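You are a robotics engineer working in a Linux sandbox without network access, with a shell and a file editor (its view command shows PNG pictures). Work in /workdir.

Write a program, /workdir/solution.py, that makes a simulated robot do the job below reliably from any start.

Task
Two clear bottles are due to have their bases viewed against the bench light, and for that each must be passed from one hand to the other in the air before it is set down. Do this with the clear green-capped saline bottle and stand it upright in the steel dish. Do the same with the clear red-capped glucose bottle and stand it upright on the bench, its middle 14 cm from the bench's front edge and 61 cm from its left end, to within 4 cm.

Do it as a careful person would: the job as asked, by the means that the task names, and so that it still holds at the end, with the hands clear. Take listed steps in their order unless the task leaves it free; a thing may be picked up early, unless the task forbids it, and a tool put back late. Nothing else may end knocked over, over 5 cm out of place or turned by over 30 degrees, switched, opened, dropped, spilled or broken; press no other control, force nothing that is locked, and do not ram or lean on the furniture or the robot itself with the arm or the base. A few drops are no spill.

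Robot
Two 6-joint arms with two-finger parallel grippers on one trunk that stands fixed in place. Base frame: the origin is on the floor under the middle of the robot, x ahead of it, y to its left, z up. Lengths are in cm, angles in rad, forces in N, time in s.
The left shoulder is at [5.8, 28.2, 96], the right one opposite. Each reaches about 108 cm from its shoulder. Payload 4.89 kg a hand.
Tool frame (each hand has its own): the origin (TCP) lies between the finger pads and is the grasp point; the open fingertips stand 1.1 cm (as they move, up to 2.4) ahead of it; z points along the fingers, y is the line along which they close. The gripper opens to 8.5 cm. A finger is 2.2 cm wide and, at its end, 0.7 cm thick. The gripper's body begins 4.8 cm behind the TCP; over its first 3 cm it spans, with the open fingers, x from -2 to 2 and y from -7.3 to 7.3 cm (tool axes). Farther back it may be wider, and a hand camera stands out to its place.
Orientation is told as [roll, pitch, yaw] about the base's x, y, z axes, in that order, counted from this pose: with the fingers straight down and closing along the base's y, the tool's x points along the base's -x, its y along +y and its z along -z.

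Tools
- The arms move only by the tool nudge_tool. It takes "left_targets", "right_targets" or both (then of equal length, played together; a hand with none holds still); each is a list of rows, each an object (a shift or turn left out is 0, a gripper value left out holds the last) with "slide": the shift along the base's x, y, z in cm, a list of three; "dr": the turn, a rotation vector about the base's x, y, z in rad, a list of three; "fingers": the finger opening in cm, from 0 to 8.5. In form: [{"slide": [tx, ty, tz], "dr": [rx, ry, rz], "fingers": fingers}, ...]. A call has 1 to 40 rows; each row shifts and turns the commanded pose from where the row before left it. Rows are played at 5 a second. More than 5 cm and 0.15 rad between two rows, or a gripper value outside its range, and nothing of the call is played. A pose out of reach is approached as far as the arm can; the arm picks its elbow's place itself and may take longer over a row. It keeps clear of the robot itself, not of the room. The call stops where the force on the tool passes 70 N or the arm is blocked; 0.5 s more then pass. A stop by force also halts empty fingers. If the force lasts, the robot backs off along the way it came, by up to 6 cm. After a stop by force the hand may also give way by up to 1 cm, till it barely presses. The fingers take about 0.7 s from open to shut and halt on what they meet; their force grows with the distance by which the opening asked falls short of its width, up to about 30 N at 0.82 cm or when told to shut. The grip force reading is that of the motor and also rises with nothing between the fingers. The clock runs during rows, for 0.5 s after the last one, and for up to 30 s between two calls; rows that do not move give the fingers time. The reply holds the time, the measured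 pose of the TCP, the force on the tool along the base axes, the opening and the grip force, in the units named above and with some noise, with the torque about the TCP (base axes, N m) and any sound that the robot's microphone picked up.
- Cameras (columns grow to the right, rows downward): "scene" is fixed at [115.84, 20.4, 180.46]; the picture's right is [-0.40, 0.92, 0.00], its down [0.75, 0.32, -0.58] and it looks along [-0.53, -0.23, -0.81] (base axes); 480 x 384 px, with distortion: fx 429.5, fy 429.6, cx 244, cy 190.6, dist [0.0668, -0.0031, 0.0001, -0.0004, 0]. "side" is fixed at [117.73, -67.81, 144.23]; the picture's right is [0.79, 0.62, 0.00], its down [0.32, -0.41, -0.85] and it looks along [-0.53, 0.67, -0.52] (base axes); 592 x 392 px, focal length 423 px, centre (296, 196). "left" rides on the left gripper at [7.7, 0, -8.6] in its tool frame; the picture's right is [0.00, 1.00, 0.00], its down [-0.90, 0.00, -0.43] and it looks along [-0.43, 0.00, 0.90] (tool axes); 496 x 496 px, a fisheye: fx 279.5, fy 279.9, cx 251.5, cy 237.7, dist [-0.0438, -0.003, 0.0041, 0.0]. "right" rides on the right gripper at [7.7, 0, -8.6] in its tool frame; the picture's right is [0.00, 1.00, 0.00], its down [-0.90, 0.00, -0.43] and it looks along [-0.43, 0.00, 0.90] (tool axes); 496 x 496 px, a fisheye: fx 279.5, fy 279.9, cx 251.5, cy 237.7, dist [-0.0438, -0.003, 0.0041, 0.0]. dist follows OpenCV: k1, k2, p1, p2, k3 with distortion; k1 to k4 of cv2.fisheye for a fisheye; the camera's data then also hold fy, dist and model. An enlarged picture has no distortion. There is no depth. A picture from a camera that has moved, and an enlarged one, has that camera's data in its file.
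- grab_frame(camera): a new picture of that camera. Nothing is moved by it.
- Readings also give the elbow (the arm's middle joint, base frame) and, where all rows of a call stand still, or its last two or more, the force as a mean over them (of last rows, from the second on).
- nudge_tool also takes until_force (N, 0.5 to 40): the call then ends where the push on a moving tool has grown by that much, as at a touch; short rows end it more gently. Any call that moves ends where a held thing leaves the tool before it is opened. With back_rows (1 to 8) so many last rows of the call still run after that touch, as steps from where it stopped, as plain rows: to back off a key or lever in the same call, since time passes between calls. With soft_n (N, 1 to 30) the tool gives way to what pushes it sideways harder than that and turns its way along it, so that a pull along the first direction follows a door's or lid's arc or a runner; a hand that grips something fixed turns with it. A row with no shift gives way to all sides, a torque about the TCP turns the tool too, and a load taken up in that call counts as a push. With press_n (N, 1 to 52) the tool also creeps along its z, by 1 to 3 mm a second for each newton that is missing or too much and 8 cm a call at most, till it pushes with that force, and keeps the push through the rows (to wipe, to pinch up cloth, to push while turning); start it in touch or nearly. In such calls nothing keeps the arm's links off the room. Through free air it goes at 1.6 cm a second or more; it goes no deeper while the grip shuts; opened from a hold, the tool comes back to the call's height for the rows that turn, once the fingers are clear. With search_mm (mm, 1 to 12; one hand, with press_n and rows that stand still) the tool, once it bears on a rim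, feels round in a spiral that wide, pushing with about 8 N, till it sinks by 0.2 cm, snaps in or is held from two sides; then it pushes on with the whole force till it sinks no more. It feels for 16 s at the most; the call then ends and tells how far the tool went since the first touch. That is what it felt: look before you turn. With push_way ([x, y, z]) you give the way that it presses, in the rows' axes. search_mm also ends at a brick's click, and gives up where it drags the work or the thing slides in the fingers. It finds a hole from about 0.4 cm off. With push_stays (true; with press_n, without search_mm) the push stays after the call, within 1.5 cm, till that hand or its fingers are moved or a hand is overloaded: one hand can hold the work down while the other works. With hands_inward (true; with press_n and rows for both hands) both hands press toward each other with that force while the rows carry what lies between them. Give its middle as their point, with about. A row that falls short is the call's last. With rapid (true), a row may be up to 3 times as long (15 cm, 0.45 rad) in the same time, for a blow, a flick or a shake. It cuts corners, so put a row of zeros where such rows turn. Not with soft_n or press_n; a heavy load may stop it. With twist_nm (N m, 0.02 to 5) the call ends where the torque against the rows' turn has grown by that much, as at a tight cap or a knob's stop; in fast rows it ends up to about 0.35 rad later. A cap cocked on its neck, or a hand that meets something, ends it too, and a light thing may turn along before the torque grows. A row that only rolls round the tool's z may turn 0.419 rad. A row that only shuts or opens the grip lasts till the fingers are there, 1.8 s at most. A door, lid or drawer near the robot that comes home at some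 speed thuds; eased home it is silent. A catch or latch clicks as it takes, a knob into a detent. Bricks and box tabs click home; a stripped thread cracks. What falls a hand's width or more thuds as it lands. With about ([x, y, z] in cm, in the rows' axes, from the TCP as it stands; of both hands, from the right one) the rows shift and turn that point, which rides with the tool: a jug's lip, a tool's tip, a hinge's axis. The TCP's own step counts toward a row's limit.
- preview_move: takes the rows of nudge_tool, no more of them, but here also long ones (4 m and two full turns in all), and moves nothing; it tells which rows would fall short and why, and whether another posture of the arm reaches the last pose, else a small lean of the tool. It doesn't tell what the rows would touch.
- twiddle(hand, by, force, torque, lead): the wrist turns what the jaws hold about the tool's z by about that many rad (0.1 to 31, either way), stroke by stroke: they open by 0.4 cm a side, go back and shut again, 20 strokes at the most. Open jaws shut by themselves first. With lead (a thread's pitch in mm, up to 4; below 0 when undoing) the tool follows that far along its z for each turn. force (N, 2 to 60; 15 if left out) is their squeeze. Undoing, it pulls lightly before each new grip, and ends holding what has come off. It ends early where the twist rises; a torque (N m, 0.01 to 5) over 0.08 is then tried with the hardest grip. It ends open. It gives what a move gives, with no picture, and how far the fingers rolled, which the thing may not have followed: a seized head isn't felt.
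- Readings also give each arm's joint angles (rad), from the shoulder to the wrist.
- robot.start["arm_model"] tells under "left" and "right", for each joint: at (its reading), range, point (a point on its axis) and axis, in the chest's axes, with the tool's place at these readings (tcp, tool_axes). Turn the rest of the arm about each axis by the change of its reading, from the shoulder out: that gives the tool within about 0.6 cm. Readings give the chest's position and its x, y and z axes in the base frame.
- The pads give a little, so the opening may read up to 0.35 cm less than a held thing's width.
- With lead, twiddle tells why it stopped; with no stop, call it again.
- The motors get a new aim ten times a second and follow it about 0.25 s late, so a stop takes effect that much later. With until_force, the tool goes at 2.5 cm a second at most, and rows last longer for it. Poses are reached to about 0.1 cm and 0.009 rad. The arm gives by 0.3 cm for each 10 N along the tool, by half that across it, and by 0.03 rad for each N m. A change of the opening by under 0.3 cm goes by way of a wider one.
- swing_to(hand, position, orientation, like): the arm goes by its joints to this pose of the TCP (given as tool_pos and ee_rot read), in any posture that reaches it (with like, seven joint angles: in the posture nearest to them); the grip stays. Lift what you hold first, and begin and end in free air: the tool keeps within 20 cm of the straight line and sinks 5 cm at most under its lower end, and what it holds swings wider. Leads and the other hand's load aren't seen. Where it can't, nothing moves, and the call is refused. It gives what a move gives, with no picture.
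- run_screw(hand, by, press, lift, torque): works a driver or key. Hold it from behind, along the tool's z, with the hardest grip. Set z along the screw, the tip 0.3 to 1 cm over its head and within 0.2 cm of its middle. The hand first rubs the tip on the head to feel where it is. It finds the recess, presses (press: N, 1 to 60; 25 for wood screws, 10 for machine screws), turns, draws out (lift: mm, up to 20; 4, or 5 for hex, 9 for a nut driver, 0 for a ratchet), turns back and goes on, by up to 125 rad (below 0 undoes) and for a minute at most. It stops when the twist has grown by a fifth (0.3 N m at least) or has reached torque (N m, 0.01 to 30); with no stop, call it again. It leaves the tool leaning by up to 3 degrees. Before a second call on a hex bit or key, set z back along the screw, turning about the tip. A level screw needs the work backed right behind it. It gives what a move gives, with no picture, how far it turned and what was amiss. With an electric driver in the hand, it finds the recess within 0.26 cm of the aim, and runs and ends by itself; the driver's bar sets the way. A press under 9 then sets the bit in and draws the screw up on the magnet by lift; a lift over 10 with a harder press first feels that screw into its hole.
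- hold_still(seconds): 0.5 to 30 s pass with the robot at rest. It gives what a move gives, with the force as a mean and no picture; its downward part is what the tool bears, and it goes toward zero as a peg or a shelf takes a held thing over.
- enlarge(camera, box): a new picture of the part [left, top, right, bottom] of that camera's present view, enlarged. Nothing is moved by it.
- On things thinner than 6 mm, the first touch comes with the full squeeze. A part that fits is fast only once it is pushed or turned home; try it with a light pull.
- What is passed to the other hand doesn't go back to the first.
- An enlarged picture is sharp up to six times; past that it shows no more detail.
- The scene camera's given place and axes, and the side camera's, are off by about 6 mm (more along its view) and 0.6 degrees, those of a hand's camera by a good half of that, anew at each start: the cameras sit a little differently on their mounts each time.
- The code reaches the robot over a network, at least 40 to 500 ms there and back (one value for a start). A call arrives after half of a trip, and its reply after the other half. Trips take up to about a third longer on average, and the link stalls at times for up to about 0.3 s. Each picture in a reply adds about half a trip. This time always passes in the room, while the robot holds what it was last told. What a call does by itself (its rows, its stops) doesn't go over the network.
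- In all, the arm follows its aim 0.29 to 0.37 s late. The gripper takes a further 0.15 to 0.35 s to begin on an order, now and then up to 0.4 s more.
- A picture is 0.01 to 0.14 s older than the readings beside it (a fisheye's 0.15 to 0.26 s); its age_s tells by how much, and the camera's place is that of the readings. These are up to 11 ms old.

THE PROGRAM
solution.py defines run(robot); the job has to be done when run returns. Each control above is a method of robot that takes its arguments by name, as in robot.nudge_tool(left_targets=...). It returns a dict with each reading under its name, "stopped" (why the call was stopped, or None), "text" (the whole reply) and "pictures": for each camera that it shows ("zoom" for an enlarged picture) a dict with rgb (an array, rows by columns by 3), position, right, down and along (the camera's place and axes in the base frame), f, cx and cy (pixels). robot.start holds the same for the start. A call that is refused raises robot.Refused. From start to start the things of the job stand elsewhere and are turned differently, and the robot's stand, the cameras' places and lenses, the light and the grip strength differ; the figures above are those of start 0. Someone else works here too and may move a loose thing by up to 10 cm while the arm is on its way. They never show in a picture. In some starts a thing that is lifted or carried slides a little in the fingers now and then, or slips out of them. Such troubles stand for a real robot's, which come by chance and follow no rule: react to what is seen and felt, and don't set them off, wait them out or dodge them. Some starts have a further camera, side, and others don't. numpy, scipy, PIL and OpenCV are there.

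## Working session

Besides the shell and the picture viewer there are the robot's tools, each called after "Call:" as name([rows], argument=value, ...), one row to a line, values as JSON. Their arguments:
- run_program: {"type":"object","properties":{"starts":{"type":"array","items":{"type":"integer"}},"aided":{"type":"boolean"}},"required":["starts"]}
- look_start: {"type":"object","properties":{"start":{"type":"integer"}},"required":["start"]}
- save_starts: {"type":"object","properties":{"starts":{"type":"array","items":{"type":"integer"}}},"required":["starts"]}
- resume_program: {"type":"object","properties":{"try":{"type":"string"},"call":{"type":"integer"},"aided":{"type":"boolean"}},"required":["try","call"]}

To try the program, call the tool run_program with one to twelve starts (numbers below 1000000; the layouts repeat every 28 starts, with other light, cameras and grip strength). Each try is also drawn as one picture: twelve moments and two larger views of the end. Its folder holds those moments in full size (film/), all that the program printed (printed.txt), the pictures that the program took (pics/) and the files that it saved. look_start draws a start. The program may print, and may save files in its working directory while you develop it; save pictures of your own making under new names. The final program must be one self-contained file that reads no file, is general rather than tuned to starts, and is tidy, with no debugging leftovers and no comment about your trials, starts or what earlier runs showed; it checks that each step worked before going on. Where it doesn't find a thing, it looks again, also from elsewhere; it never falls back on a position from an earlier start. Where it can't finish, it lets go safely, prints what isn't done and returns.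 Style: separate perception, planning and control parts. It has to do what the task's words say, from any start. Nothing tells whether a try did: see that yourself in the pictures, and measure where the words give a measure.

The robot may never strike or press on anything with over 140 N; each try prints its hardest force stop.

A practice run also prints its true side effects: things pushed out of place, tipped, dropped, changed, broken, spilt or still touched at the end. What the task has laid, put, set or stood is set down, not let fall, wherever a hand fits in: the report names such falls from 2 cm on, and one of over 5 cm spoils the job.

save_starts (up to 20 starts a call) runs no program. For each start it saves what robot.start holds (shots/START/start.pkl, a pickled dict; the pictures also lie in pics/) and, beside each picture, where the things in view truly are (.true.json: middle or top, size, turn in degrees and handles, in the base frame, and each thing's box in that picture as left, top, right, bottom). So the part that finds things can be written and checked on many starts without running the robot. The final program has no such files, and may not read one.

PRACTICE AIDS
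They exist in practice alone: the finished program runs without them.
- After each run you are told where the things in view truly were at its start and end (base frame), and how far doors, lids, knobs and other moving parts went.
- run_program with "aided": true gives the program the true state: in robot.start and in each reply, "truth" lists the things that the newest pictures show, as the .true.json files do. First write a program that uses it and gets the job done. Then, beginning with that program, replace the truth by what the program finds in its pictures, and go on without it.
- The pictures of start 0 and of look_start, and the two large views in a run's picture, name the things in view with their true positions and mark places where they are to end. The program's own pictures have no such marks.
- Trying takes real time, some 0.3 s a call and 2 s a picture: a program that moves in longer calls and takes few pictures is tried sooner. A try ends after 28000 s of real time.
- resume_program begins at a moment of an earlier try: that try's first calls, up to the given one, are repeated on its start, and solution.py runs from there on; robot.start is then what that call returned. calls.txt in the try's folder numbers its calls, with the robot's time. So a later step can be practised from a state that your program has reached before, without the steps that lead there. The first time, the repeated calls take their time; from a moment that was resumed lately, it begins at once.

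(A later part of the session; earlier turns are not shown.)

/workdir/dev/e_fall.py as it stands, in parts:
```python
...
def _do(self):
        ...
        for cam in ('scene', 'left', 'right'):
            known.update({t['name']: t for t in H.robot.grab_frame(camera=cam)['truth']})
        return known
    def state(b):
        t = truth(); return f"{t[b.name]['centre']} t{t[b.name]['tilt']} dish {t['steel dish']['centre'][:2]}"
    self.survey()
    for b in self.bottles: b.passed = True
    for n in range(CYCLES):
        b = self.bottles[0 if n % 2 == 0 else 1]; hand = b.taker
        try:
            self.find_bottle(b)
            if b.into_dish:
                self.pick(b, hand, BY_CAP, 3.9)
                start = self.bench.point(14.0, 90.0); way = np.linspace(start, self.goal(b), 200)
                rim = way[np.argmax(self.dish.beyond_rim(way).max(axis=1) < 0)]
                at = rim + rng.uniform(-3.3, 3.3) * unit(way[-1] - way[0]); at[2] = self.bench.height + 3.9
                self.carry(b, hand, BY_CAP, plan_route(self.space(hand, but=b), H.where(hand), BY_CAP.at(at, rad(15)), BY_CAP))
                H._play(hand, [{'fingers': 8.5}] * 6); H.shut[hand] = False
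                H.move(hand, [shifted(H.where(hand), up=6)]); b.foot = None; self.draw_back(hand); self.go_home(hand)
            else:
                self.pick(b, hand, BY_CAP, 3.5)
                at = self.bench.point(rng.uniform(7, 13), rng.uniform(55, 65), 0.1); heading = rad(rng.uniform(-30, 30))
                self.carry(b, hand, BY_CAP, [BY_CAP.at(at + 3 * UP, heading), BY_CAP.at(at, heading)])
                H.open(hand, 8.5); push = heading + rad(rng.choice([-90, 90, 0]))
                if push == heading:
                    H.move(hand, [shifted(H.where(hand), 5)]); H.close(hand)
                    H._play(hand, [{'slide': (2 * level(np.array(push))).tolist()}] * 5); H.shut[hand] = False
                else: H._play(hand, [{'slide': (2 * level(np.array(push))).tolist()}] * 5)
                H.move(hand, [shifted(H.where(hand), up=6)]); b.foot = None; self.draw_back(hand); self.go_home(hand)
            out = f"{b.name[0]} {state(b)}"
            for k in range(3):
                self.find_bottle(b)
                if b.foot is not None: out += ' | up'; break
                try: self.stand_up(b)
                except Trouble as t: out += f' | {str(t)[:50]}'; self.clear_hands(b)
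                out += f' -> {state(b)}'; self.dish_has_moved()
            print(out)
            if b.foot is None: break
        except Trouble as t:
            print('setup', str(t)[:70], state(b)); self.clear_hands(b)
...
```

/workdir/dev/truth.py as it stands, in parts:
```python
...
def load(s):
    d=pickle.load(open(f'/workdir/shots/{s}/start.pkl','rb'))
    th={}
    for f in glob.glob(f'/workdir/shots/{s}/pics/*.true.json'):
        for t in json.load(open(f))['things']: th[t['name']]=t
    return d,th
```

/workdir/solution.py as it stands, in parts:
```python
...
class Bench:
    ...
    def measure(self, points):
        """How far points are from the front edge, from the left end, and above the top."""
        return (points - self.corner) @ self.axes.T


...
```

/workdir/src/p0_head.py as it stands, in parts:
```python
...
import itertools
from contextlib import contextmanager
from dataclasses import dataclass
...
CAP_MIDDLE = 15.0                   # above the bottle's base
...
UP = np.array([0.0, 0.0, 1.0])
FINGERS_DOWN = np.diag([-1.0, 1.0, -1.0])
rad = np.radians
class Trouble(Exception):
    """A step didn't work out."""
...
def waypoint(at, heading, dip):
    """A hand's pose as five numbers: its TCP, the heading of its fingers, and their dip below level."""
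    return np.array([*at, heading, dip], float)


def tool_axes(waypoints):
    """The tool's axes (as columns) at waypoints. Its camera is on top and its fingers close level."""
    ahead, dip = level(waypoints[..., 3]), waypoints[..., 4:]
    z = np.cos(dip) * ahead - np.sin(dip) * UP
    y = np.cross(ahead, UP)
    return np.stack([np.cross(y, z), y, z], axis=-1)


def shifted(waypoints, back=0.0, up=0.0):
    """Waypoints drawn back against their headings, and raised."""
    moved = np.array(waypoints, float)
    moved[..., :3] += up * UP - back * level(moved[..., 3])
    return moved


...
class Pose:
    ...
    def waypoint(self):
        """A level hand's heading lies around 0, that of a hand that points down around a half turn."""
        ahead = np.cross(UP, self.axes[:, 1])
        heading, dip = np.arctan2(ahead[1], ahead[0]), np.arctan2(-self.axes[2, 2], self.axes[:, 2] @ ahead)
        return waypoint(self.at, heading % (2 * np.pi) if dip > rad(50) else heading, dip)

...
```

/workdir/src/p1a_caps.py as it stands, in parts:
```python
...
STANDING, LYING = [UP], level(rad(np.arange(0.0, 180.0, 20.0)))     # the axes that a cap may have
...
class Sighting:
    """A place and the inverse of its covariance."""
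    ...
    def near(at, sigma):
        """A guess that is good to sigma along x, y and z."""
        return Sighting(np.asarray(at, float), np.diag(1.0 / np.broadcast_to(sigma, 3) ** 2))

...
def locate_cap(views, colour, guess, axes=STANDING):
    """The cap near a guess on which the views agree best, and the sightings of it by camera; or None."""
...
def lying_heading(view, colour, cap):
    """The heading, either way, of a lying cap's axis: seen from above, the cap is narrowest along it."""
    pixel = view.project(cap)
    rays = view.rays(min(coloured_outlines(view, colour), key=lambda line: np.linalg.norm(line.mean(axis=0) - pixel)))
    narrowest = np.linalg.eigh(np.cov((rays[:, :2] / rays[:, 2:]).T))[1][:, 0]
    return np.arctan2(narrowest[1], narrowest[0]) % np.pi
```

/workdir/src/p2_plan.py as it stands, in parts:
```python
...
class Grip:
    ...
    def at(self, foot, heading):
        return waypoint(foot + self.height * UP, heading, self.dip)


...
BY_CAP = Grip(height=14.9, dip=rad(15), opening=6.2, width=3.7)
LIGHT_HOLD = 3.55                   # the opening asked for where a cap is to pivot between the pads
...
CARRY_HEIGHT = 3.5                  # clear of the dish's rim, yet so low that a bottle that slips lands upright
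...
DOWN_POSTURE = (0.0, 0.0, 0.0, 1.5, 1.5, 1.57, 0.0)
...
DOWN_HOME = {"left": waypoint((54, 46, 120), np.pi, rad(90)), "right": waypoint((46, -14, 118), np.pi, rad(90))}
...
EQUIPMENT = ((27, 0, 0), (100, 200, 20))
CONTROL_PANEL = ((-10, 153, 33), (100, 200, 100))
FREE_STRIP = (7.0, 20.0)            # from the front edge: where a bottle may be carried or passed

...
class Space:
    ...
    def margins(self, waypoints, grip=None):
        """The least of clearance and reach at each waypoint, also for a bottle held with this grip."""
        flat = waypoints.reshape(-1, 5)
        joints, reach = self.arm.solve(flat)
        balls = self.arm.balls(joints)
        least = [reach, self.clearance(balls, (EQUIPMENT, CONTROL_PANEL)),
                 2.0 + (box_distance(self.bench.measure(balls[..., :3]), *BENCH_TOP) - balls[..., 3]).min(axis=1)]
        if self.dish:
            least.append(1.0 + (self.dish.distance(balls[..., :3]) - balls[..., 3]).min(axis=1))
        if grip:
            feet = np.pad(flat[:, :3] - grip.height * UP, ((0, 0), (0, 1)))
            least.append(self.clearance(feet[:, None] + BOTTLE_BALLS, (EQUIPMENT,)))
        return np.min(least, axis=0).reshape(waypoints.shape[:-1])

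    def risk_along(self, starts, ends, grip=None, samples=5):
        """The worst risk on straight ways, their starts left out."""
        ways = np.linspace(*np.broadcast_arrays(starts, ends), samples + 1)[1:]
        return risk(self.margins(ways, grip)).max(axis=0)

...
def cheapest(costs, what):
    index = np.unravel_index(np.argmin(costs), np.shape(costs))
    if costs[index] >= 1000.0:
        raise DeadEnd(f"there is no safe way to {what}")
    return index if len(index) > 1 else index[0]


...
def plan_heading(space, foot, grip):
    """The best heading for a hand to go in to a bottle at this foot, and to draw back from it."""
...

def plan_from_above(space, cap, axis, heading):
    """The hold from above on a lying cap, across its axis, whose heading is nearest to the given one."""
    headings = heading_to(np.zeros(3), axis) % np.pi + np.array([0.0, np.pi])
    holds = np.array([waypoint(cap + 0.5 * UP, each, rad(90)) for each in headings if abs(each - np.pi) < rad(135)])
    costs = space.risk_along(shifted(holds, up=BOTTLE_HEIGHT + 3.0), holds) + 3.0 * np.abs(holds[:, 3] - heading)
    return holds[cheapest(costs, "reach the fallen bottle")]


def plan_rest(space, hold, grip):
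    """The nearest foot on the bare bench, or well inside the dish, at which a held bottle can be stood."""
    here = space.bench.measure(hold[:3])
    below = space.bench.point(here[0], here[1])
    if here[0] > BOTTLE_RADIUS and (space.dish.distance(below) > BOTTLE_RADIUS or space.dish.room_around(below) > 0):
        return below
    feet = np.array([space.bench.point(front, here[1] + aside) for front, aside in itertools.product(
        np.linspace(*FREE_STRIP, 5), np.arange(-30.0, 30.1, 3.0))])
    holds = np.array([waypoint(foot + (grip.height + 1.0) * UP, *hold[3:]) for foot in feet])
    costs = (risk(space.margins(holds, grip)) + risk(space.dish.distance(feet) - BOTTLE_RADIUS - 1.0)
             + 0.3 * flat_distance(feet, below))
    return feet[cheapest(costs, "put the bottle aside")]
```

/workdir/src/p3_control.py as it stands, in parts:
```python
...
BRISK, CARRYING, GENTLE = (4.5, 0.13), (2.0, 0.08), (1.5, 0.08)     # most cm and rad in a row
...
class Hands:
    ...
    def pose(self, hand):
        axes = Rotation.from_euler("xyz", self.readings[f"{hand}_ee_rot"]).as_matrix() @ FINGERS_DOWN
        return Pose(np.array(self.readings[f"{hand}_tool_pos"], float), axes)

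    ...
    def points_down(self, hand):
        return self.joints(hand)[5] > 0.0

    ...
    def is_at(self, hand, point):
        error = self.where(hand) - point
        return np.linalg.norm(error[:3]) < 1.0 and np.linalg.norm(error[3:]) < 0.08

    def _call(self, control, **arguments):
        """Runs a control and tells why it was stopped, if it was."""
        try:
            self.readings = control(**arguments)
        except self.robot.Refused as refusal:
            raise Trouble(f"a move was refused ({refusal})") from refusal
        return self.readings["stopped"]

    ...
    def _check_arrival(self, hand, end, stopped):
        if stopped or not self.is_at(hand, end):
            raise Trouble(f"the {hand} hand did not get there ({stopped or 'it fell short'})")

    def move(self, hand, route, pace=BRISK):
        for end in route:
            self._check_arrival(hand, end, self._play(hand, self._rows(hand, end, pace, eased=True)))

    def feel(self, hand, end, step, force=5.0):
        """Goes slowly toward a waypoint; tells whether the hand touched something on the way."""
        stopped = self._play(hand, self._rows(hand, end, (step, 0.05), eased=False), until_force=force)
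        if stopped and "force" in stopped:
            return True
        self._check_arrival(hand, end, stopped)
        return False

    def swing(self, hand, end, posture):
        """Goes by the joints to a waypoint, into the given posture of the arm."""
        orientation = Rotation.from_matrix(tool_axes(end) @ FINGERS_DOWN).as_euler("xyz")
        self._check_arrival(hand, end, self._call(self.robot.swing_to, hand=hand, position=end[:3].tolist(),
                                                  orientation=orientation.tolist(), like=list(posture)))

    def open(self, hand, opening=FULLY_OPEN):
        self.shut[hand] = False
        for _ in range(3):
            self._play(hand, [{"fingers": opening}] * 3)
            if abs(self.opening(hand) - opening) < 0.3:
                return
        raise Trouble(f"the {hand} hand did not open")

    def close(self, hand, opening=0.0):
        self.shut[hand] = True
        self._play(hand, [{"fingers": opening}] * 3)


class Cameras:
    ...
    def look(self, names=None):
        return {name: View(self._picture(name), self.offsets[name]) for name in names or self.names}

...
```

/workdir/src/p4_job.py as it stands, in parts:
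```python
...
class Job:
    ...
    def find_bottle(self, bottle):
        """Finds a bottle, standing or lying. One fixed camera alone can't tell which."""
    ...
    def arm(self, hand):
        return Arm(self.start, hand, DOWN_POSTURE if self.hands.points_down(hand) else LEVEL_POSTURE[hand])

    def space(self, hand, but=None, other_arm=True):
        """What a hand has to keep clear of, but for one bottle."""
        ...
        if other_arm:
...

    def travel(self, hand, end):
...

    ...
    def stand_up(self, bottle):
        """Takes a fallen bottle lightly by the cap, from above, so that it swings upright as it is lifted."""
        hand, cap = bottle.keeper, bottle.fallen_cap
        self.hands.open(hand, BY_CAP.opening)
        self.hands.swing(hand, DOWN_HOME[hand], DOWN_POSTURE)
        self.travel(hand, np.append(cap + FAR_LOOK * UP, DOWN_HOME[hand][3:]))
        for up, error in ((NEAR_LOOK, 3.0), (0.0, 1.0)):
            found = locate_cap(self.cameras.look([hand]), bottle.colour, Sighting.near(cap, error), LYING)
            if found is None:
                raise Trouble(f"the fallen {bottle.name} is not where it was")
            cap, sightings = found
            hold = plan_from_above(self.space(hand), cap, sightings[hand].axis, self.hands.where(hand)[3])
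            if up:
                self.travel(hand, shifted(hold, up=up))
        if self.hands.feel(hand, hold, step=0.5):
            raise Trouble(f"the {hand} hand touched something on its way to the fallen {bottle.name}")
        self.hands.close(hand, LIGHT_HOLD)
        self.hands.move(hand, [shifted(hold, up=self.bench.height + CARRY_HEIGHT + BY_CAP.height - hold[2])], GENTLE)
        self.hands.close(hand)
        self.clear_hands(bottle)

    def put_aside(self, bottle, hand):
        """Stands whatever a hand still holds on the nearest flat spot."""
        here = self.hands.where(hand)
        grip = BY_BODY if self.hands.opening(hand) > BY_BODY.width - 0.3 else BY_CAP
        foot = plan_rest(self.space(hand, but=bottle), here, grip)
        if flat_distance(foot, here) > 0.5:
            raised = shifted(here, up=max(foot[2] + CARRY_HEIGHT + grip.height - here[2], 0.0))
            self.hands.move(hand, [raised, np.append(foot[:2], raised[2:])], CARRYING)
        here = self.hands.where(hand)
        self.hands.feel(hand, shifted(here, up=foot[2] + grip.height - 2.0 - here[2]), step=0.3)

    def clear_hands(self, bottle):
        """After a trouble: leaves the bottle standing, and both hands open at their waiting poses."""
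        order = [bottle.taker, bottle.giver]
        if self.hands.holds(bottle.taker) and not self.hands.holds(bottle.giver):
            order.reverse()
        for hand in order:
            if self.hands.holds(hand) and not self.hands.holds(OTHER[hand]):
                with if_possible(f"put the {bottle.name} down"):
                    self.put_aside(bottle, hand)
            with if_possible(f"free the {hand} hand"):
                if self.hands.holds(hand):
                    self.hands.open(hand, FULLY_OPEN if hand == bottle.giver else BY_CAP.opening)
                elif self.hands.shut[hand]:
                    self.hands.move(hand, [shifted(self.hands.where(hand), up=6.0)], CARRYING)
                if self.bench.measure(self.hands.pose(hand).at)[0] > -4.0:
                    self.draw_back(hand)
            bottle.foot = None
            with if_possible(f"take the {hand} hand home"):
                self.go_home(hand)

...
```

View /workdir/pics/panel.png

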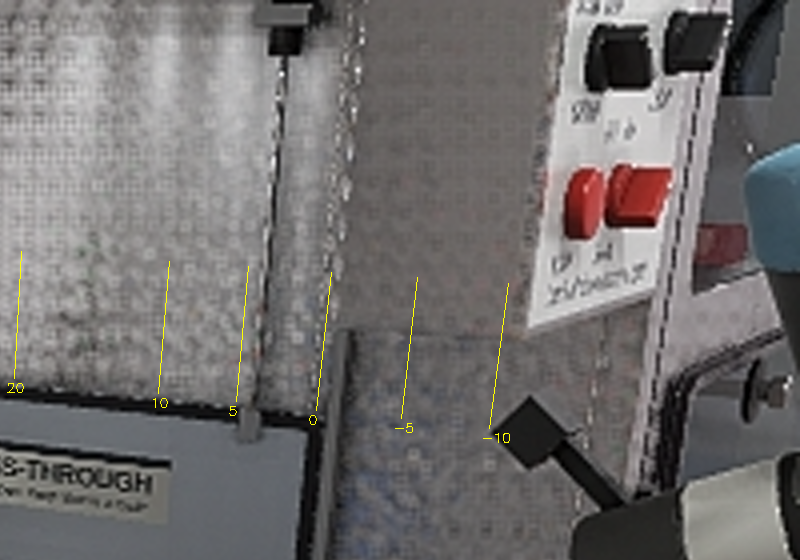

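```bash
cd /workdir && python3 - <<'E'
def sub(f,a,b,n=1):
    s=open(f).read(); assert s.count(a)==n,(f,a,s.count(a)); open(f,'w').write(s.replace(a,b))
H,C,P,K,J=['src/'+x for x in('p0_head.py','p1a_caps.py','p2_plan.py','p3_control.py','p4_job.py')]
sub(P,'''CONTROL_PANEL = ((-10, 153, 33), (100, 200, 100))
''','''CONTROL_PANEL = ((-11, 153, 33), (1, 200, 100))
MACHINE = ((-20, 178, -100), (100, 250, 100))
''')
sub(P,'(EQUIPMENT, CONTROL_PANEL))','(EQUIPMENT, CONTROL_PANEL, MACHINE))')
s=open(P).read()
a=s.index('def plan_from_above'); b=s.index('def plan_rest')
s=s[:a]+'''def plan_from_above(space, cap, heading):
    """The better of the two holds from above on a lying cap whose axis has this heading (0 to a half turn)."""
    holds = np.array([waypoint(cap + 0.5 * UP, each, rad(90))
                      for each in (heading, heading + np.pi) if abs(each - np.pi) < rad(135)])
    costs = space.risk_along(holds, shifted(holds, up=CAP_MIDDLE)) + np.abs(holds[:, 3] - np.pi)
    return holds[cheapest(costs, "reach the fallen bottle")]


'''+s[b:]
open(P,'w').write(s)
sub(K,'''        """Goes by the joints to a waypoint, into the given posture of the arm."""
        orientation = Rotation.from_matrix(tool_axes(end) @ FINGERS_DOWN).as_euler("xyz")
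        self._check_arrival(hand, end, self._call(self.robot.swing_to, hand=hand, position=end[:3].tolist(),
                                                  orientation=orientation.tolist(), like=list(posture)))
''','''        """Goes by the joints to a waypoint, into the given posture. A refused swing is asked for again."""
        orientation = Rotation.from_matrix(tool_axes(end) @ FINGERS_DOWN).as_euler("xyz")
        for _ in range(4):
            with suppress(Trouble):
                self._call(self.robot.swing_to, hand=hand, position=end[:3].tolist(),
                           orientation=orientation.tolist(), like=list(posture))
            if self.is_at(hand, end):
                return
        raise Trouble(f"the {hand} arm did not swing into its other posture")
''')
sub(H,'from contextlib import contextmanager','from contextlib import contextmanager, suppress')
s=open(J).read()
a=s.index('        hand, cap = bottle.keeper, bottle.fallen_cap'); b=s.index('    def put_aside')
s=s[:a]+'''        hand = bottle.keeper
        self.hands.open(hand, BY_CAP.opening)
        self.hands.swing(hand, DOWN_HOME[hand], DOWN_POSTURE)
        self.travel(hand, np.append(bottle.fallen_cap + 14.0 * UP, DOWN_HOME[hand][3:]))
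        views = self.cameras.look([hand])
        cap, _ = locate_cap(views, bottle.colour, Sighting.near(bottle.fallen_cap, 3.0), LYING) or (None, None)
        if cap is None:
            raise Trouble(f"the fallen {bottle.name} is not where it was")
        hold = plan_from_above(self.space(hand), cap, lying_heading(views[hand], bottle.colour, cap))
        self.travel(hand, shifted(hold, up=6.0))
        if self.hands.feel(hand, hold, step=0.5):
            raise Trouble(f"the {hand} hand touched something on its way to the fallen {bottle.name}")
        self.hands.close(hand, LIGHT_HOLD)
        self.hands.move(hand, [shifted(hold, up=self.bench.height + CARRY_HEIGHT + BY_CAP.height - hold[2])], GENTLE)
        self.hands.close(hand)
        if not self.hands.holds(hand):
            raise Trouble(f"the fallen {bottle.name} did not come up with the {hand} hand")
        self.clear_hands(bottle)

'''+s[b:]
open(J,'w').write(s)
sub(J,'''                if self.bench.measure(self.hands.pose(hand).at)[0] > -4.0:''','''                if self.bench.measure(self.hands.pose(hand).at)[0] > -4.0 and not self.hands.points_down(hand):''')
sub('dev/e_fall.py',"""            self.find_bottle(b)
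            if b.into_dish:""","""            self.find_bottle(b)
            if b.foot is None: continue
            if b.into_dish:""")
sub('dev/e_fall.py',"BY_CAP.at(at, rad(15)), BY_CAP))","BY_CAP.at(at, plan_heading(self.space(hand, but=b), at - 3.9 * UP, BY_CAP)), BY_CAP))")
sub('dev/e_fall.py',"rng.uniform(-3.3, 3.3)","rng.uniform(-2.8, 3.3)")
sub('dev/e_fall.py',"            if b.foot is None: break\n        except","        except")
sub('dev/e_fall.py',"for k in range(3):","for k in range(2):")
sub('dev/e_fall.py',"b = self.bottles[0 if n % 2 == 0 else 1]","b = self.bottles[1 if n == 0 else 0]")
sub('dev/e_fall.py',"rng.choice([-90, 90, 0])","rng.choice([-90, 90, 0, 0])")
sub('dev/e_fall.py',"rng.uniform(7, 13), rng.uniform(55, 65)","rng.uniform(4, 6), rng.uniform(55, 65)")
sub('dev/e_fall.py',"heading = rad(rng.uniform(-30, 30))","heading = rad(rng.uniform(-40, 40))")
sub('dev/e_fall.py',"""f"{t[b.name]['centre']} t{t[b.name]['tilt']} dish {t['steel dish']['centre'][:2]}\"""","""f"{np.round(t[b.name]['centre'][:2]).astype(int)} t{t[b.name]['tilt']} d{np.round(t['steel dish']['centre'][:2]).astype(int)}\"""")
E
python3 dev/fake.py 0 28 3 2>&1 | head -5; ./build.sh dev; cat dev/e_fall.py >> solution.py; python3 -c "import solution"
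```

```text
ok 28 of 28 least pct [3.2 3.4 3.7 4. ] carry 78.0 15s
1286 solution.py
```

Call:
run_program(starts=[4,7,8,9,10,11,12,13], aided=true)

```text
start 4: the program ran to its end; ended at 186 s after 136 calls; force stops 0; side effects: fluid tipped; fluid tipped; fluid on the floor; fluid was dropped, not set down; saline bottle was let fall 7 cm into its place; picture: runs/023_start4/film.png
truly, at the start (base frame, cm): saline bottle middle [74.1, -6.4, 98.0], turned 132.0 degrees; steel dish middle [81.2, -34.2, 91.0], turned 178.0 degrees; glucose bottle middle [74.1, 13.4, 98.0], turned 125.0 degrees; steel bench top [108.5, 4.5, 90.0], turned -90.0 degrees
truly, at the end (base frame, cm): saline bottle middle [81.9, -8.4, 93.4], turned 177.0 degrees; steel dish middle [81.2, -34.2, 91.0], turned 178.0 degrees; glucose bottle middle [44.3, 30.3, 3.4], turned 163.0 degrees; steel bench top [108.5, 4.5, 90.0], turned -90.0 degrees; stop button middle [54.0, -63.9, 131.2], slid to -0.0 (shut 0.0, open 0.5)
truly, parts that move: stop button slides from 0 (shut) to 5 (open) mm: -0 at the start, -0 to -0 on the way, -0 at the end; left bench drawer slides from 0 (shut) to 400 (open) mm: 0 at the start, 0 to 0 on the way, -0 at the end; right bench drawer slides from 0 (shut) to 400 (open) mm: 0 at the start, 0 to 0 on the way, 0 at the end; speed dial turns from 0 (shut) to 90 (open) degrees: 0 at the start, 0 to 0 on the way, 0 at the end
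setup the glucose bottle was not found [44 30] t90 d[ 81 -34]
s [82 -8] t90 d[ 81 -34] | there is no safe way to move the hand there -> [82 -8] t90 d[ 81 -34] | there is no safe way to move the hand there -> [82 -8] t90 d[ 81 -34]

start 7: the program ran to its end; ended at 332 s after 211 calls; force stops 0; side effects: steel dish was pushed out of place; picture: runs/023_start7/film.png
truly, at the start (base frame, cm): saline bottle middle [84.5, -5.4, 98.0], turned -16.0 degrees; steel dish middle [82.5, -33.7, 91.0], turned 12.0 degrees; glucose bottle middle [80.7, 16.6, 98.0], turned 79.0 degrees; steel bench top [113.5, 4.5, 90.0], turned -90.0 degrees
truly, at the end (base frame, cm): saline bottle middle [77.3, -14.3, 98.4], turned -111.0 degrees; steel dish middle [79.5, -23.1, 91.0], turned 16.0 degrees; glucose bottle middle [76.3, 54.9, 98.0], turned 107.0 degrees; steel bench top [113.5, 4.5, 90.0], turned -90.0 degrees; stop button middle [59.0, -63.9, 131.2], slid to -0.0 (shut 0.0, open 0.5)
truly, parts that move: stop button slides from 0 (shut) to 5 (open) mm: -0 at the start, -0 to -0 on the way, -0 at the end; left bench drawer slides from 0 (shut) to 400 (open) mm: 0 at the start, 0 to 0 on the way, 0 at the end; right bench drawer slides from 0 (shut) to 400 (open) mm: 0 at the start, 0 to 0 on the way, 0 at the end
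g [73 48] t90 d[ 82 -34] -> [76 55] t0 d[ 82 -34] | up
s [ 83 -20] t0 d[ 82 -34] | up
s [ 85 -30] t90 d[ 82 -34] -> [ 81 -11] t0 d[ 82 -34] | up
s [ 86 -30] t90 d[ 82 -34] -> [ 77 -14] t0 d[ 80 -23] | up

start 8: the program ran to its end; ended at 219 s after 159 calls; force stops 0; side effects: fluid tipped; fluid tipped; fluid was dropped, not set down; saline bottle was let fall 7 cm into its place; picture: runs/023_start8/film.png
truly, at the start (base frame, cm): saline bottle middle [82.7, -6.8, 98.0], turned 101.0 degrees; steel dish middle [79.8, -32.7, 91.0], turned -146.0 degrees; glucose bottle middle [83.2, 13.9, 98.0], turned 133.0 degrees; steel bench top [113.5, 4.5, 90.0], turned -90.0 degrees
truly, at the end (base frame, cm): saline bottle middle [72.0, -29.9, 94.9], turned 107.0 degrees; steel dish middle [79.5, -32.8, 91.0], turned -145.0 degrees; glucose bottle middle [85.3, 36.6, 93.4], turned 101.0 degrees; steel bench top [113.5, 4.5, 90.0], turned -90.0 degrees
truly, parts that move: left bench drawer slides from 0 (shut) to 400 (open) mm: 0 at the start, 0 to 0 on the way, 0 at the end; right bench drawer slides from 0 (shut) to 400 (open) mm: 0 at the start, 0 to 0 on the way, 0 at the end
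g [85 37] t90 d[ 80 -33] | there is no safe way to move the hand there -> [85 37] t90 d[ 80 -33] | there is no safe way to move the hand there -> [85 37] t90 d[ 80 -33]
s [ 72 -30] t81 d[ 80 -33] | the fallen saline bottle did not come up with the  -> [ 72 -30] t81 d[ 80 -33] | the right hand did not get there (stopped in row 5 -> [ 72 -30] t81 d[ 80 -33]

start 9: the program ran to its end; ended at 184 s after 139 calls; force stops 0; side effects: fluid tipped; picture: runs/023_start9/film.png
truly, at the start (base frame, cm): saline bottle middle [84.0, -1.0, 98.0], turned -27.0 degrees; steel dish middle [81.2, -22.5, 91.0], turned 173.0 degrees; glucose bottle middle [84.7, 19.6, 98.0], turned -83.0 degrees; steel bench top [113.5, 9.5, 90.0], turned -90.0 degrees
truly, at the end (base frame, cm): saline bottle middle [83.9, -2.3, 98.0], turned -27.0 degrees; steel dish middle [81.2, -22.5, 91.0], turned 173.0 degrees; glucose bottle middle [83.8, 41.5, 93.4], turned -63.0 degrees; steel bench top [113.5, 9.5, 90.0], turned -90.0 degrees
truly, parts that move: left bench drawer slides from 0 (shut) to 400 (open) mm: 0 at the start, 0 to 0 on the way, 0 at the end; right bench drawer slides from 0 (shut) to 400 (open) mm: 0 at the start, 0 to 0 on the way, 0 at the end
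g [84 42] t90 d[ 81 -22] | there is no safe way to move the hand there -> [84 42] t90 d[ 81 -22] | there is no safe way to move the hand there -> [84 42] t90 d[ 81 -22]
setup the right hand did not get there (stopped in row 7 (right hand): the h [84 -2] t0 d[ 81 -22]
setup the right hand did not get there (stopped in row 4 (right hand): the h [84 -2] t0 d[ 81 -22]
Could not free the right hand: the right hand did not get there (stopped in row 1 (right hand): the held thing left the tool; the commanded pose is now the measured one).
setup the right hand did not get there (stopped in row 4 (right hand): the h [84 -2] t0 d[ 81 -22]

start 10: the program ran to its end; ended at 301 s after 237 calls; force stops 0; side effects: fluid tipped; fluid was dropped, not set down; picture: runs/023_start10/film.png
truly, at the start (base frame, cm): saline bottle middle [79.3, -3.7, 98.0], turned -72.0 degrees; steel dish middle [75.3, -33.7, 91.0], turned -144.0 degrees; glucose bottle middle [81.5, 14.0, 98.0], turned 62.0 degrees; steel bench top [108.5, 4.5, 90.0], turned -90.0 degrees
truly, at the end (base frame, cm): saline bottle middle [81.4, -20.1, 93.4], turned -39.0 degrees; steel dish middle [71.3, -36.4, 91.0], turned -130.0 degrees; glucose bottle middle [71.5, 50.1, 98.0], turned 80.0 degrees; steel bench top [108.5, 4.5, 90.0], turned -90.0 degrees
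truly, parts that move: left bench drawer slides from 0 (shut) to 400 (open) mm: 0 at the start, 0 to 0 on the way, 0 at the end; right bench drawer slides from 0 (shut) to 400 (open) mm: 0 at the start, 0 to 0 on the way, 0 at the end
g [71 44] t90 d[ 75 -34] -> [72 50] t0 d[ 75 -34] | up
s [ 67 -29] t90 d[ 73 -35] -> [ 71 -10] t0 d[ 72 -35] | up
s [ 69 -34] t90 d[ 72 -36] -> [ 81 -21] t0 d[ 71 -36] | up
s [ 81 -20] t90 d[ 71 -36] | there is no safe way to move the hand there -> [ 81 -20] t90 d[ 71 -36] | there is no safe way to move the hand there -> [ 81 -20] t90 d[ 71 -36]

start 11: the program ran to its end; ended at 217 s after 145 calls; force stops 0; side effects: fluid tipped; fluid tipped; fluid was dropped, not set down; saline bottle was let fall 7 cm into its place; picture: runs/023_start11/film.png
truly, at the start (base frame, cm): saline bottle middle [79.0, -6.9, 98.0], turned 17.0 degrees; steel dish middle [74.9, -28.6, 91.0], turned -12.0 degrees; glucose bottle middle [81.4, 15.9, 98.0], turned 155.0 degrees; steel bench top [108.5, 4.5, 90.0], turned -90.0 degrees
truly, at the end (base frame, cm): saline bottle middle [79.6, -4.9, 93.4], turned -12.0 degrees; steel dish middle [74.9, -28.6, 91.0], turned -12.0 degrees; glucose bottle middle [81.2, 28.1, 93.4], turned 73.0 degrees; steel bench top [108.5, 4.5, 90.0], turned -90.0 degrees; stop button middle [54.0, -63.9, 131.2], slid to -0.0 (shut 0.0, open 0.5)
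truly, parts that move: stop button slides from 0 (shut) to 5 (open) mm: -0 at the start, -0 to -0 on the way, -0 at the end; left bench drawer slides from 0 (shut) to 400 (open) mm: 0 at the start, 0 to 0 on the way, 0 at the end; stirrer plate stir dial turns from 0 (shut) to 180 (open) degrees: 0 at the start, 0 to 0 on the way, 0 at the end; right bench drawer slides from 0 (shut) to 400 (open) mm: 0 at the start, 0 to 0 on the way, 0 at the end
Could not take the left hand home: the left hand did not get there (it fell short).
Could not take the left hand home: the left hand did not get there (it fell short).
g [81 28] t90 d[ 75 -29] | there is no safe way to reach the fallen bottle -> [81 28] t90 d[ 75 -29] | there is no safe way to reach the fallen bottle -> [81 28] t90 d[ 75 -29]
Could not take the left hand home: the left hand did not get there (it fell short).
s [80 -5] t90 d[ 75 -29] | there is no safe way to move the hand there -> [80 -5] t90 d[ 75 -29] | there is no safe way to move the hand there -> [80 -5] t90 d[ 75 -29]

start 12: the program ran to its end; ended at 148 s after 128 calls; force stops 0; side effects: fluid tipped; fluid tipped; fluid was dropped, not set down; picture: runs/023_start12/film.png
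truly, at the start (base frame, cm): saline bottle middle [79.1, -6.4, 98.0], turned 76.0 degrees; steel dish middle [82.1, -36.0, 91.0], turned -14.0 degrees; glucose bottle middle [78.6, 14.5, 98.0], turned -139.0 degrees; steel bench top [113.5, 4.5, 90.0], turned -90.0 degrees; stop button middle [59.0, -63.9, 131.2], slid to -0.0 (shut 0.0, open 0.5); speed dial middle [58.5, -64.5, 139.0], turned to 0.0 degrees (shut 0.0, open 90.0)
truly, at the end (base frame, cm): saline bottle middle [85.8, -8.9, 93.4], turned 170.0 degrees; steel dish middle [82.1, -36.0, 91.0], turned -14.0 degrees; glucose bottle middle [84.8, 38.9, 93.4], turned -79.0 degrees; steel bench top [113.5, 4.5, 90.0], turned -90.0 degrees; stop button middle [59.0, -63.9, 131.2], slid to -0.0 (shut 0.0, open 0.5)
truly, parts that move: stop button slides from 0 (shut) to 5 (open) mm: -0 at the start, -0 to -0 on the way, -0 at the end; speed dial turns from 0 (shut) to 90 (open) degrees: 0 at the start, 0 to 0 on the way, 0 at the end; left bench drawer slides from 0 (shut) to 400 (open) mm: 0 at the start, 0 to 0 on the way, 0 at the end; right bench drawer slides from 0 (shut) to 400 (open) mm: 0 at the start, 0 to 0 on the way, 0 at the end
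g [85 39] t90 d[ 82 -36] | there is no safe way to move the hand there -> [85 39] t90 d[ 82 -36] | there is no safe way to move the hand there -> [85 39] t90 d[ 82 -36]
s [86 -9] t90 d[ 82 -36] | there is no safe way to move the hand there -> [86 -9] t90 d[ 82 -36] | up

start 13: the program ran to its end; ended at 200 s after 141 calls; force stops 0; side effects: fluid tipped; fluid on the floor; picture: runs/023_start13/film.png
truly, at the start (base frame, cm): saline bottle middle [81.3, -10.8, 98.0], turned 165.0 degrees; steel dish middle [79.8, -31.2, 91.0], turned -26.0 degrees; glucose bottle middle [81.4, 9.1, 98.0], turned 93.0 degrees; steel bench top [113.5, -0.5, 90.0], turned -90.0 degrees
truly, at the end (base frame, cm): saline bottle middle [83.3, -8.6, 98.0], turned 37.0 degrees; steel dish middle [80.5, -32.3, 91.0], turned -26.0 degrees; steel bench top [113.5, -0.5, 90.0], turned -90.0 degrees; wetted cefazolin vial middle [100.5, -13.0, 93.2], turned -102.0 degrees; wetted ampicillin vial middle [100.5, -18.0, 93.2], turned -100.0 degrees; wetted vancomycin vial middle [105.5, -13.0, 93.2], turned -74.0 degrees; blue vial rack middle [103.0, -18.0, 91.0], turned -90.0 degrees; wetted meropenem vial middle [105.5, -18.0, 93.2], turned -110.0 degrees; right bench drawer middle [88.6, -25.3, 77.2], slid to 0.0 (shut 0.0, open 40.0); flip cap middle [117.5, -13.0, 96.3], turned -85.0 degrees; flip cap middle [117.5, -18.0, 96.3], turned -79.0 degrees; dry cefazolin vial middle [117.5, -13.0, 93.2], turned -85.0 degrees; dry ampicillin vial middle [117.5, -18.0, 93.2], turned -79.0 degrees; lab beaker middle [104.0, 21.0, 94.7], turned -70.0 degrees; flip cap middle [122.5, -13.0, 96.3], turned -106.0 degrees; white vial rack middle [120.0, -18.0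, 91.0], turned -90.0 degrees
truly, parts that move: left bench drawer slides from 0 (shut) to 400 (open) mm: 0 at the start, 0 to 0 on the way, 0 at the end; right bench drawer slides from 0 (shut) to 400 (open) mm: 0 at the start, 0 to 0 on the way, 0 at the end
setup the glucose bottle was not found [50 46] t90 d[ 80 -31]
Could not take the right hand home: the right hand did not get there (it fell short).
s [ 83 -32] t90 d[ 79 -31] -> [83 -9] t0 d[ 80 -32] | up
setup there is no safe way to move the hand there [83 -9] t0 d[ 80 -32]
Could not take the right hand home: the right hand did not get there (it fell short).
setup there is no safe way to move the hand there [83 -9] t0 d[ 80 -32]
Could not take the right hand home: the right hand did not get there (it fell short).
```

```bash
cd /workdir; python3 - <<'E' 2>&1 | cut -c1-200 | head -60
import pickle,numpy as np
np.set_printoptions(precision=1,suppress=True,linewidth=200)
for r,which in (('023_start7',[2]),('023_start8',[2,3]),('023_start10',[1,2])):
    L=pickle.load(open(f'runs/{r}/log.pkl','rb'))['log']; n=-1; print(r)
    for i,(name,k,w,o) in enumerate(L,1):
        if w[-2:]==['stand_up','open']: n+=1
        if n in which and ('stand_up' in w or 'clear_hands' in w) and 'right_tool_pos' in o and name=='nudge_tool' and w[-2] not in('go_home',) and w[-1]!='open' and 'travel' not in w:
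            t={t['name']:t for t in o['truth']}; s=t.get('saline bottle',{}); d=t.get('steel dish',{})
            print(' ',i,'>'.join(w[-2:]),np.array(o['right_tool_pos']),round(np.degrees(o['right_ee_rot'][2])),'F',np.array(o['right_contact_force']),'w',o['right_gripper_width'],o['right_grip_force'],s.get('centre'),s.get('tilt'),s.get('yaw'),d.get('centre',[0,0])[:2],(o['stopped'] or '')[30:55])
E
python3 dev/t_axis.py '023_*' 2>&1 | grep -v dish | head -30
```

```text
023_start7
  189 stand_up>feel [ 86.9 -37.8  94.6] -84 F [-1.   0.7  0.4] w 6.25 0.1 [85.7, -30.5, 93.8] 90 14.0 [82.5, -33.7] 
  190 stand_up>close [ 87.  -37.8  94.6] -84 F [0.  0.2 1.1] w 3.8 6.6 [85.6, -30.5, 93.7] 90 12.0 [82.5, -33.7] 
  191 stand_up>move [ 87.3 -37.7 108.5] -84 F [-1.1 -0.3 -4.4] w 3.71 5.1 [87.2, -37.6, 99.9] 1 -111.0 [82.7, -33.7] 
  192 stand_up>close [ 87.3 -37.7 108.5] -84 F [-0.2  0.5 -3.8] w 3.71 28.9 [87.2, -37.6, 99.9] 1 -111.0 [82.7, -33.7] 
  193 put_aside>move [ 87.3 -37.7 108.5] -84 F [ 0.9 -0.4 -4.2] w 3.71 29.0 [87.2, -37.6, 99.9] 1 -111.0 [82.7, -33.7] 
  194 put_aside>move [ 77.3 -13.8 108.6] -84 F [ 0.2 -1.2 -3.2] w 3.71 28.9 [77.2, -13.8, 100.0] 3 -111.0 [79.6, -23.6] 
  195 put_aside>feel [ 77.3 -13.8 107.1] -84 F [ 0.1 -0.5 -1.9] w 3.71 28.4 [77.3, -13.9, 98.5] 3 -111.0 [79.5, -23.1]  the force on the tool ch
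023_start8
  110 stand_up>feel [ 65.2 -33.6  99.3] 54 F [-0.6  0.8  0.4] w 6.24 0.0 [71.9, -29.7, 94.9] 81 122.0 [79.5, -32.8] 
  111 stand_up>close [ 65.2 -33.6  99.3] 54 F [ 1.6 -0.6 -0.9] w 3.5 0.1 [72.2, -29.9, 94.9] 81 109.0 [79.5, -32.8] 
  112 stand_up>move [ 65.2 -33.8 108.5] 55 F [-1.2  0.2  0.2] w 3.5 0.0 [72.2, -29.9, 94.9] 81 109.0 [79.5, -32.8] 
  113 stand_up>close [ 65.2 -33.8 108.5] 55 F [ 0.1 -0.6 -0.3] w 0.0 27.0 [72.2, -29.9, 94.9] 81 109.0 [79.5, -32.8] 
  114 clear_hands>move [ 65.  -33.6 114.5] 55 F [0.4 0.6 0.5] w 0.0 26.4 [72.2, -29.9, 94.9] 81 109.0 [79.5, -32.8] 
  134 stand_up>feel [ 65.2 -32.8  98.9] 44 F [ 0.4  0.5 -0.6] w 6.23 0.1 [72.2, -29.9, 94.9] 81 109.0 [79.5, -32.8] 
  135 stand_up>close [ 65.2 -32.8  98.9] 44 F [0.7 0.  0.1] w 3.75 5.1 [72.2, -29.8, 94.9] 81 107.0 [79.5, -32.8] 
  136 stand_up>move [ 65.1 -32.9 100.8] 44 F [-0.9 -0.4 -0.4] w 3.64 0.0 [72.0, -29.9, 94.9] 81 107.0 [79.5, -32.8]  the held thing left the 
  137 put_aside>move [ 65.  -32.8 108.7] 44 F [0.3 0.3 0.8] w 3.64 0.1 [72.0, -29.9, 94.9] 81 107.0 [79.5, -32.8] 
  138 put_aside>move [ 75.8  -9.1 108.3] 44 F [0.1 0.2 0.2] w 3.64 0.1 [72.0, -29.9, 94.9] 81 107.0 [79.5, -32.8] 
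  139 put_aside>feel [ 75.8  -9.1 103.1] 44 F [ 0.4 -0.1  1.3] w 3.64 0.1 [72.0, -29.9, 94.9] 81 107.0 [79.5, -32.8] 
023_start10
  105 stand_up>feel [ 61.1 -33.8  94.3] 46 F [ 1.  -1.   0.4] w 6.21 0.0 [66.7, -29.4, 93.8] 90 -52.0 [73.4, -34.8] 
  106 stand_up>close [ 61.2 -33.8  94.3] 46 F [ 0.3  0.4 -0.2] w 3.89 7.5 [66.8, -29.4, 93.7] 90 -52.0 [73.4, -34.8] 
  107 stand_up>move [ 61.  -33.7 108.4] 46 F [-1.   0.1 -4.9] w 3.72 3.2 [61.2, -33.6, 100.1] 1 -17.0 [72.5, -35.3] 
  108 stand_up>close [ 61.1 -33.8 108.5] 46 F [-0.1 -0.1 -3.4] w 3.72 23.8 [61.2, -33.5, 100.2] 1 -17.0 [72.5, -35.3] 
  109 put_aside>move [ 61.1 -33.6 108.5] 46 F [-0.1  0.4 -4.6] w 3.72 23.7 [61.3, -33.4, 100.2] 1 -17.0 [72.5, -35.3] 
  110 put_aside>move [ 71.3  -9.9 108.5] 46 F [-0.4 -0.6 -3.6] w 3.72 23.8 [71.5, -9.7, 100.2] 1 -17.0 [72.5, -35.3] 
  111 put_aside>feel [ 71.4  -9.9 106.4] 46 F [ 0.6 -0.4 -3. ] w 3.72 23.1 [71.6, -9.7, 98.0] 1 -17.0 [72.5, -35.3] : the force on the tool c
  160 stand_up>feel [ 64.  -39.   94.4] 50 F [-0.1 -0.3 -0.1] w 6.23 0.1 [69.1, -34.2, 93.8] 90 -46.0 [72.3, -35.5] 
  161 stand_up>close [ 64.  -39.   94.4] 50 F [ 0.1 -0.1 -0.1] w 3.87 7.6 [69.1, -34.2, 93.8] 90 -47.0 [72.3, -35.5] 
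  162 stand_up>move [ 64.1 -39.  108.6] 50 F [ 0.2 -0.3 -4.3] w 3.75 3.8 [64.2, -38.6, 100.3] 1 -49.0 [71.3, -36.4] 
  163 stand_up>close [ 64.1 -38.9 108.6] 50 F [-0.1  0.6 -3.6] w 3.69 23.7 [64.3, -38.6, 100.4] 1 -49.0 [71.3, -36.4] 
  164 put_aside>move [ 64.1 -38.9 108.5] 50 F [ 0.6  0.2 -4.1] w 3.69 23.7 [64.3, -38.6, 100.2] 1 -49.0 [71.3, -36.4] 
  165 put_aside>move [ 81.  -21.1 108.6] 50 F [ 0.9 -0.6 -4.6] w 3.69 23.9 [81.2, -20.8, 100.3] 0 -49.0 [71.3, -36.4] 
  166 put_aside>feel [ 81.  -21.2 106.3] 50 F [-0.1  0.2 -1.7] w 3.69 23.7 [81.3, -20.8, 98.0] 0 -49.0 [71.3, -36.4] : the force on the tool c
  50 left cap err [-0.5 -0.1  0.3] axis 88 true 85 by pos 89
  103 right cap err [-0.   0.  -0.1] axis 46 true 38 by pos 38
  158 right cap err [-0.1  0.   0.1] axis 50 true 44 by pos 43
  53 left cap err [ 0.3 -0.  -0. ] axis 160 true 163 by pos 164
  69 left cap err [ 0.4 -0.  -0.1] axis 159 true 163 by pos 164
  104 right cap err [ 0.1 -0.4 -0.6] axis 86 true 85 by pos 86
  50 left cap err [-0.1 -0.1  0.4] axis 96 true 99 by pos 100
  132 right cap err [-0.2 -0.5  0.3] axis 98 true 103 by pos 100
  187 right cap err [-0.3 -0.5  0.3] axis 96 true 104 by pos 101
  108 right cap err [-0.8 -0.3  4.1] axis 54 true 32 by pos 31
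  132 right cap err [-0.5 -0.7  3.6] axis 44 true 19 by pos 23
```

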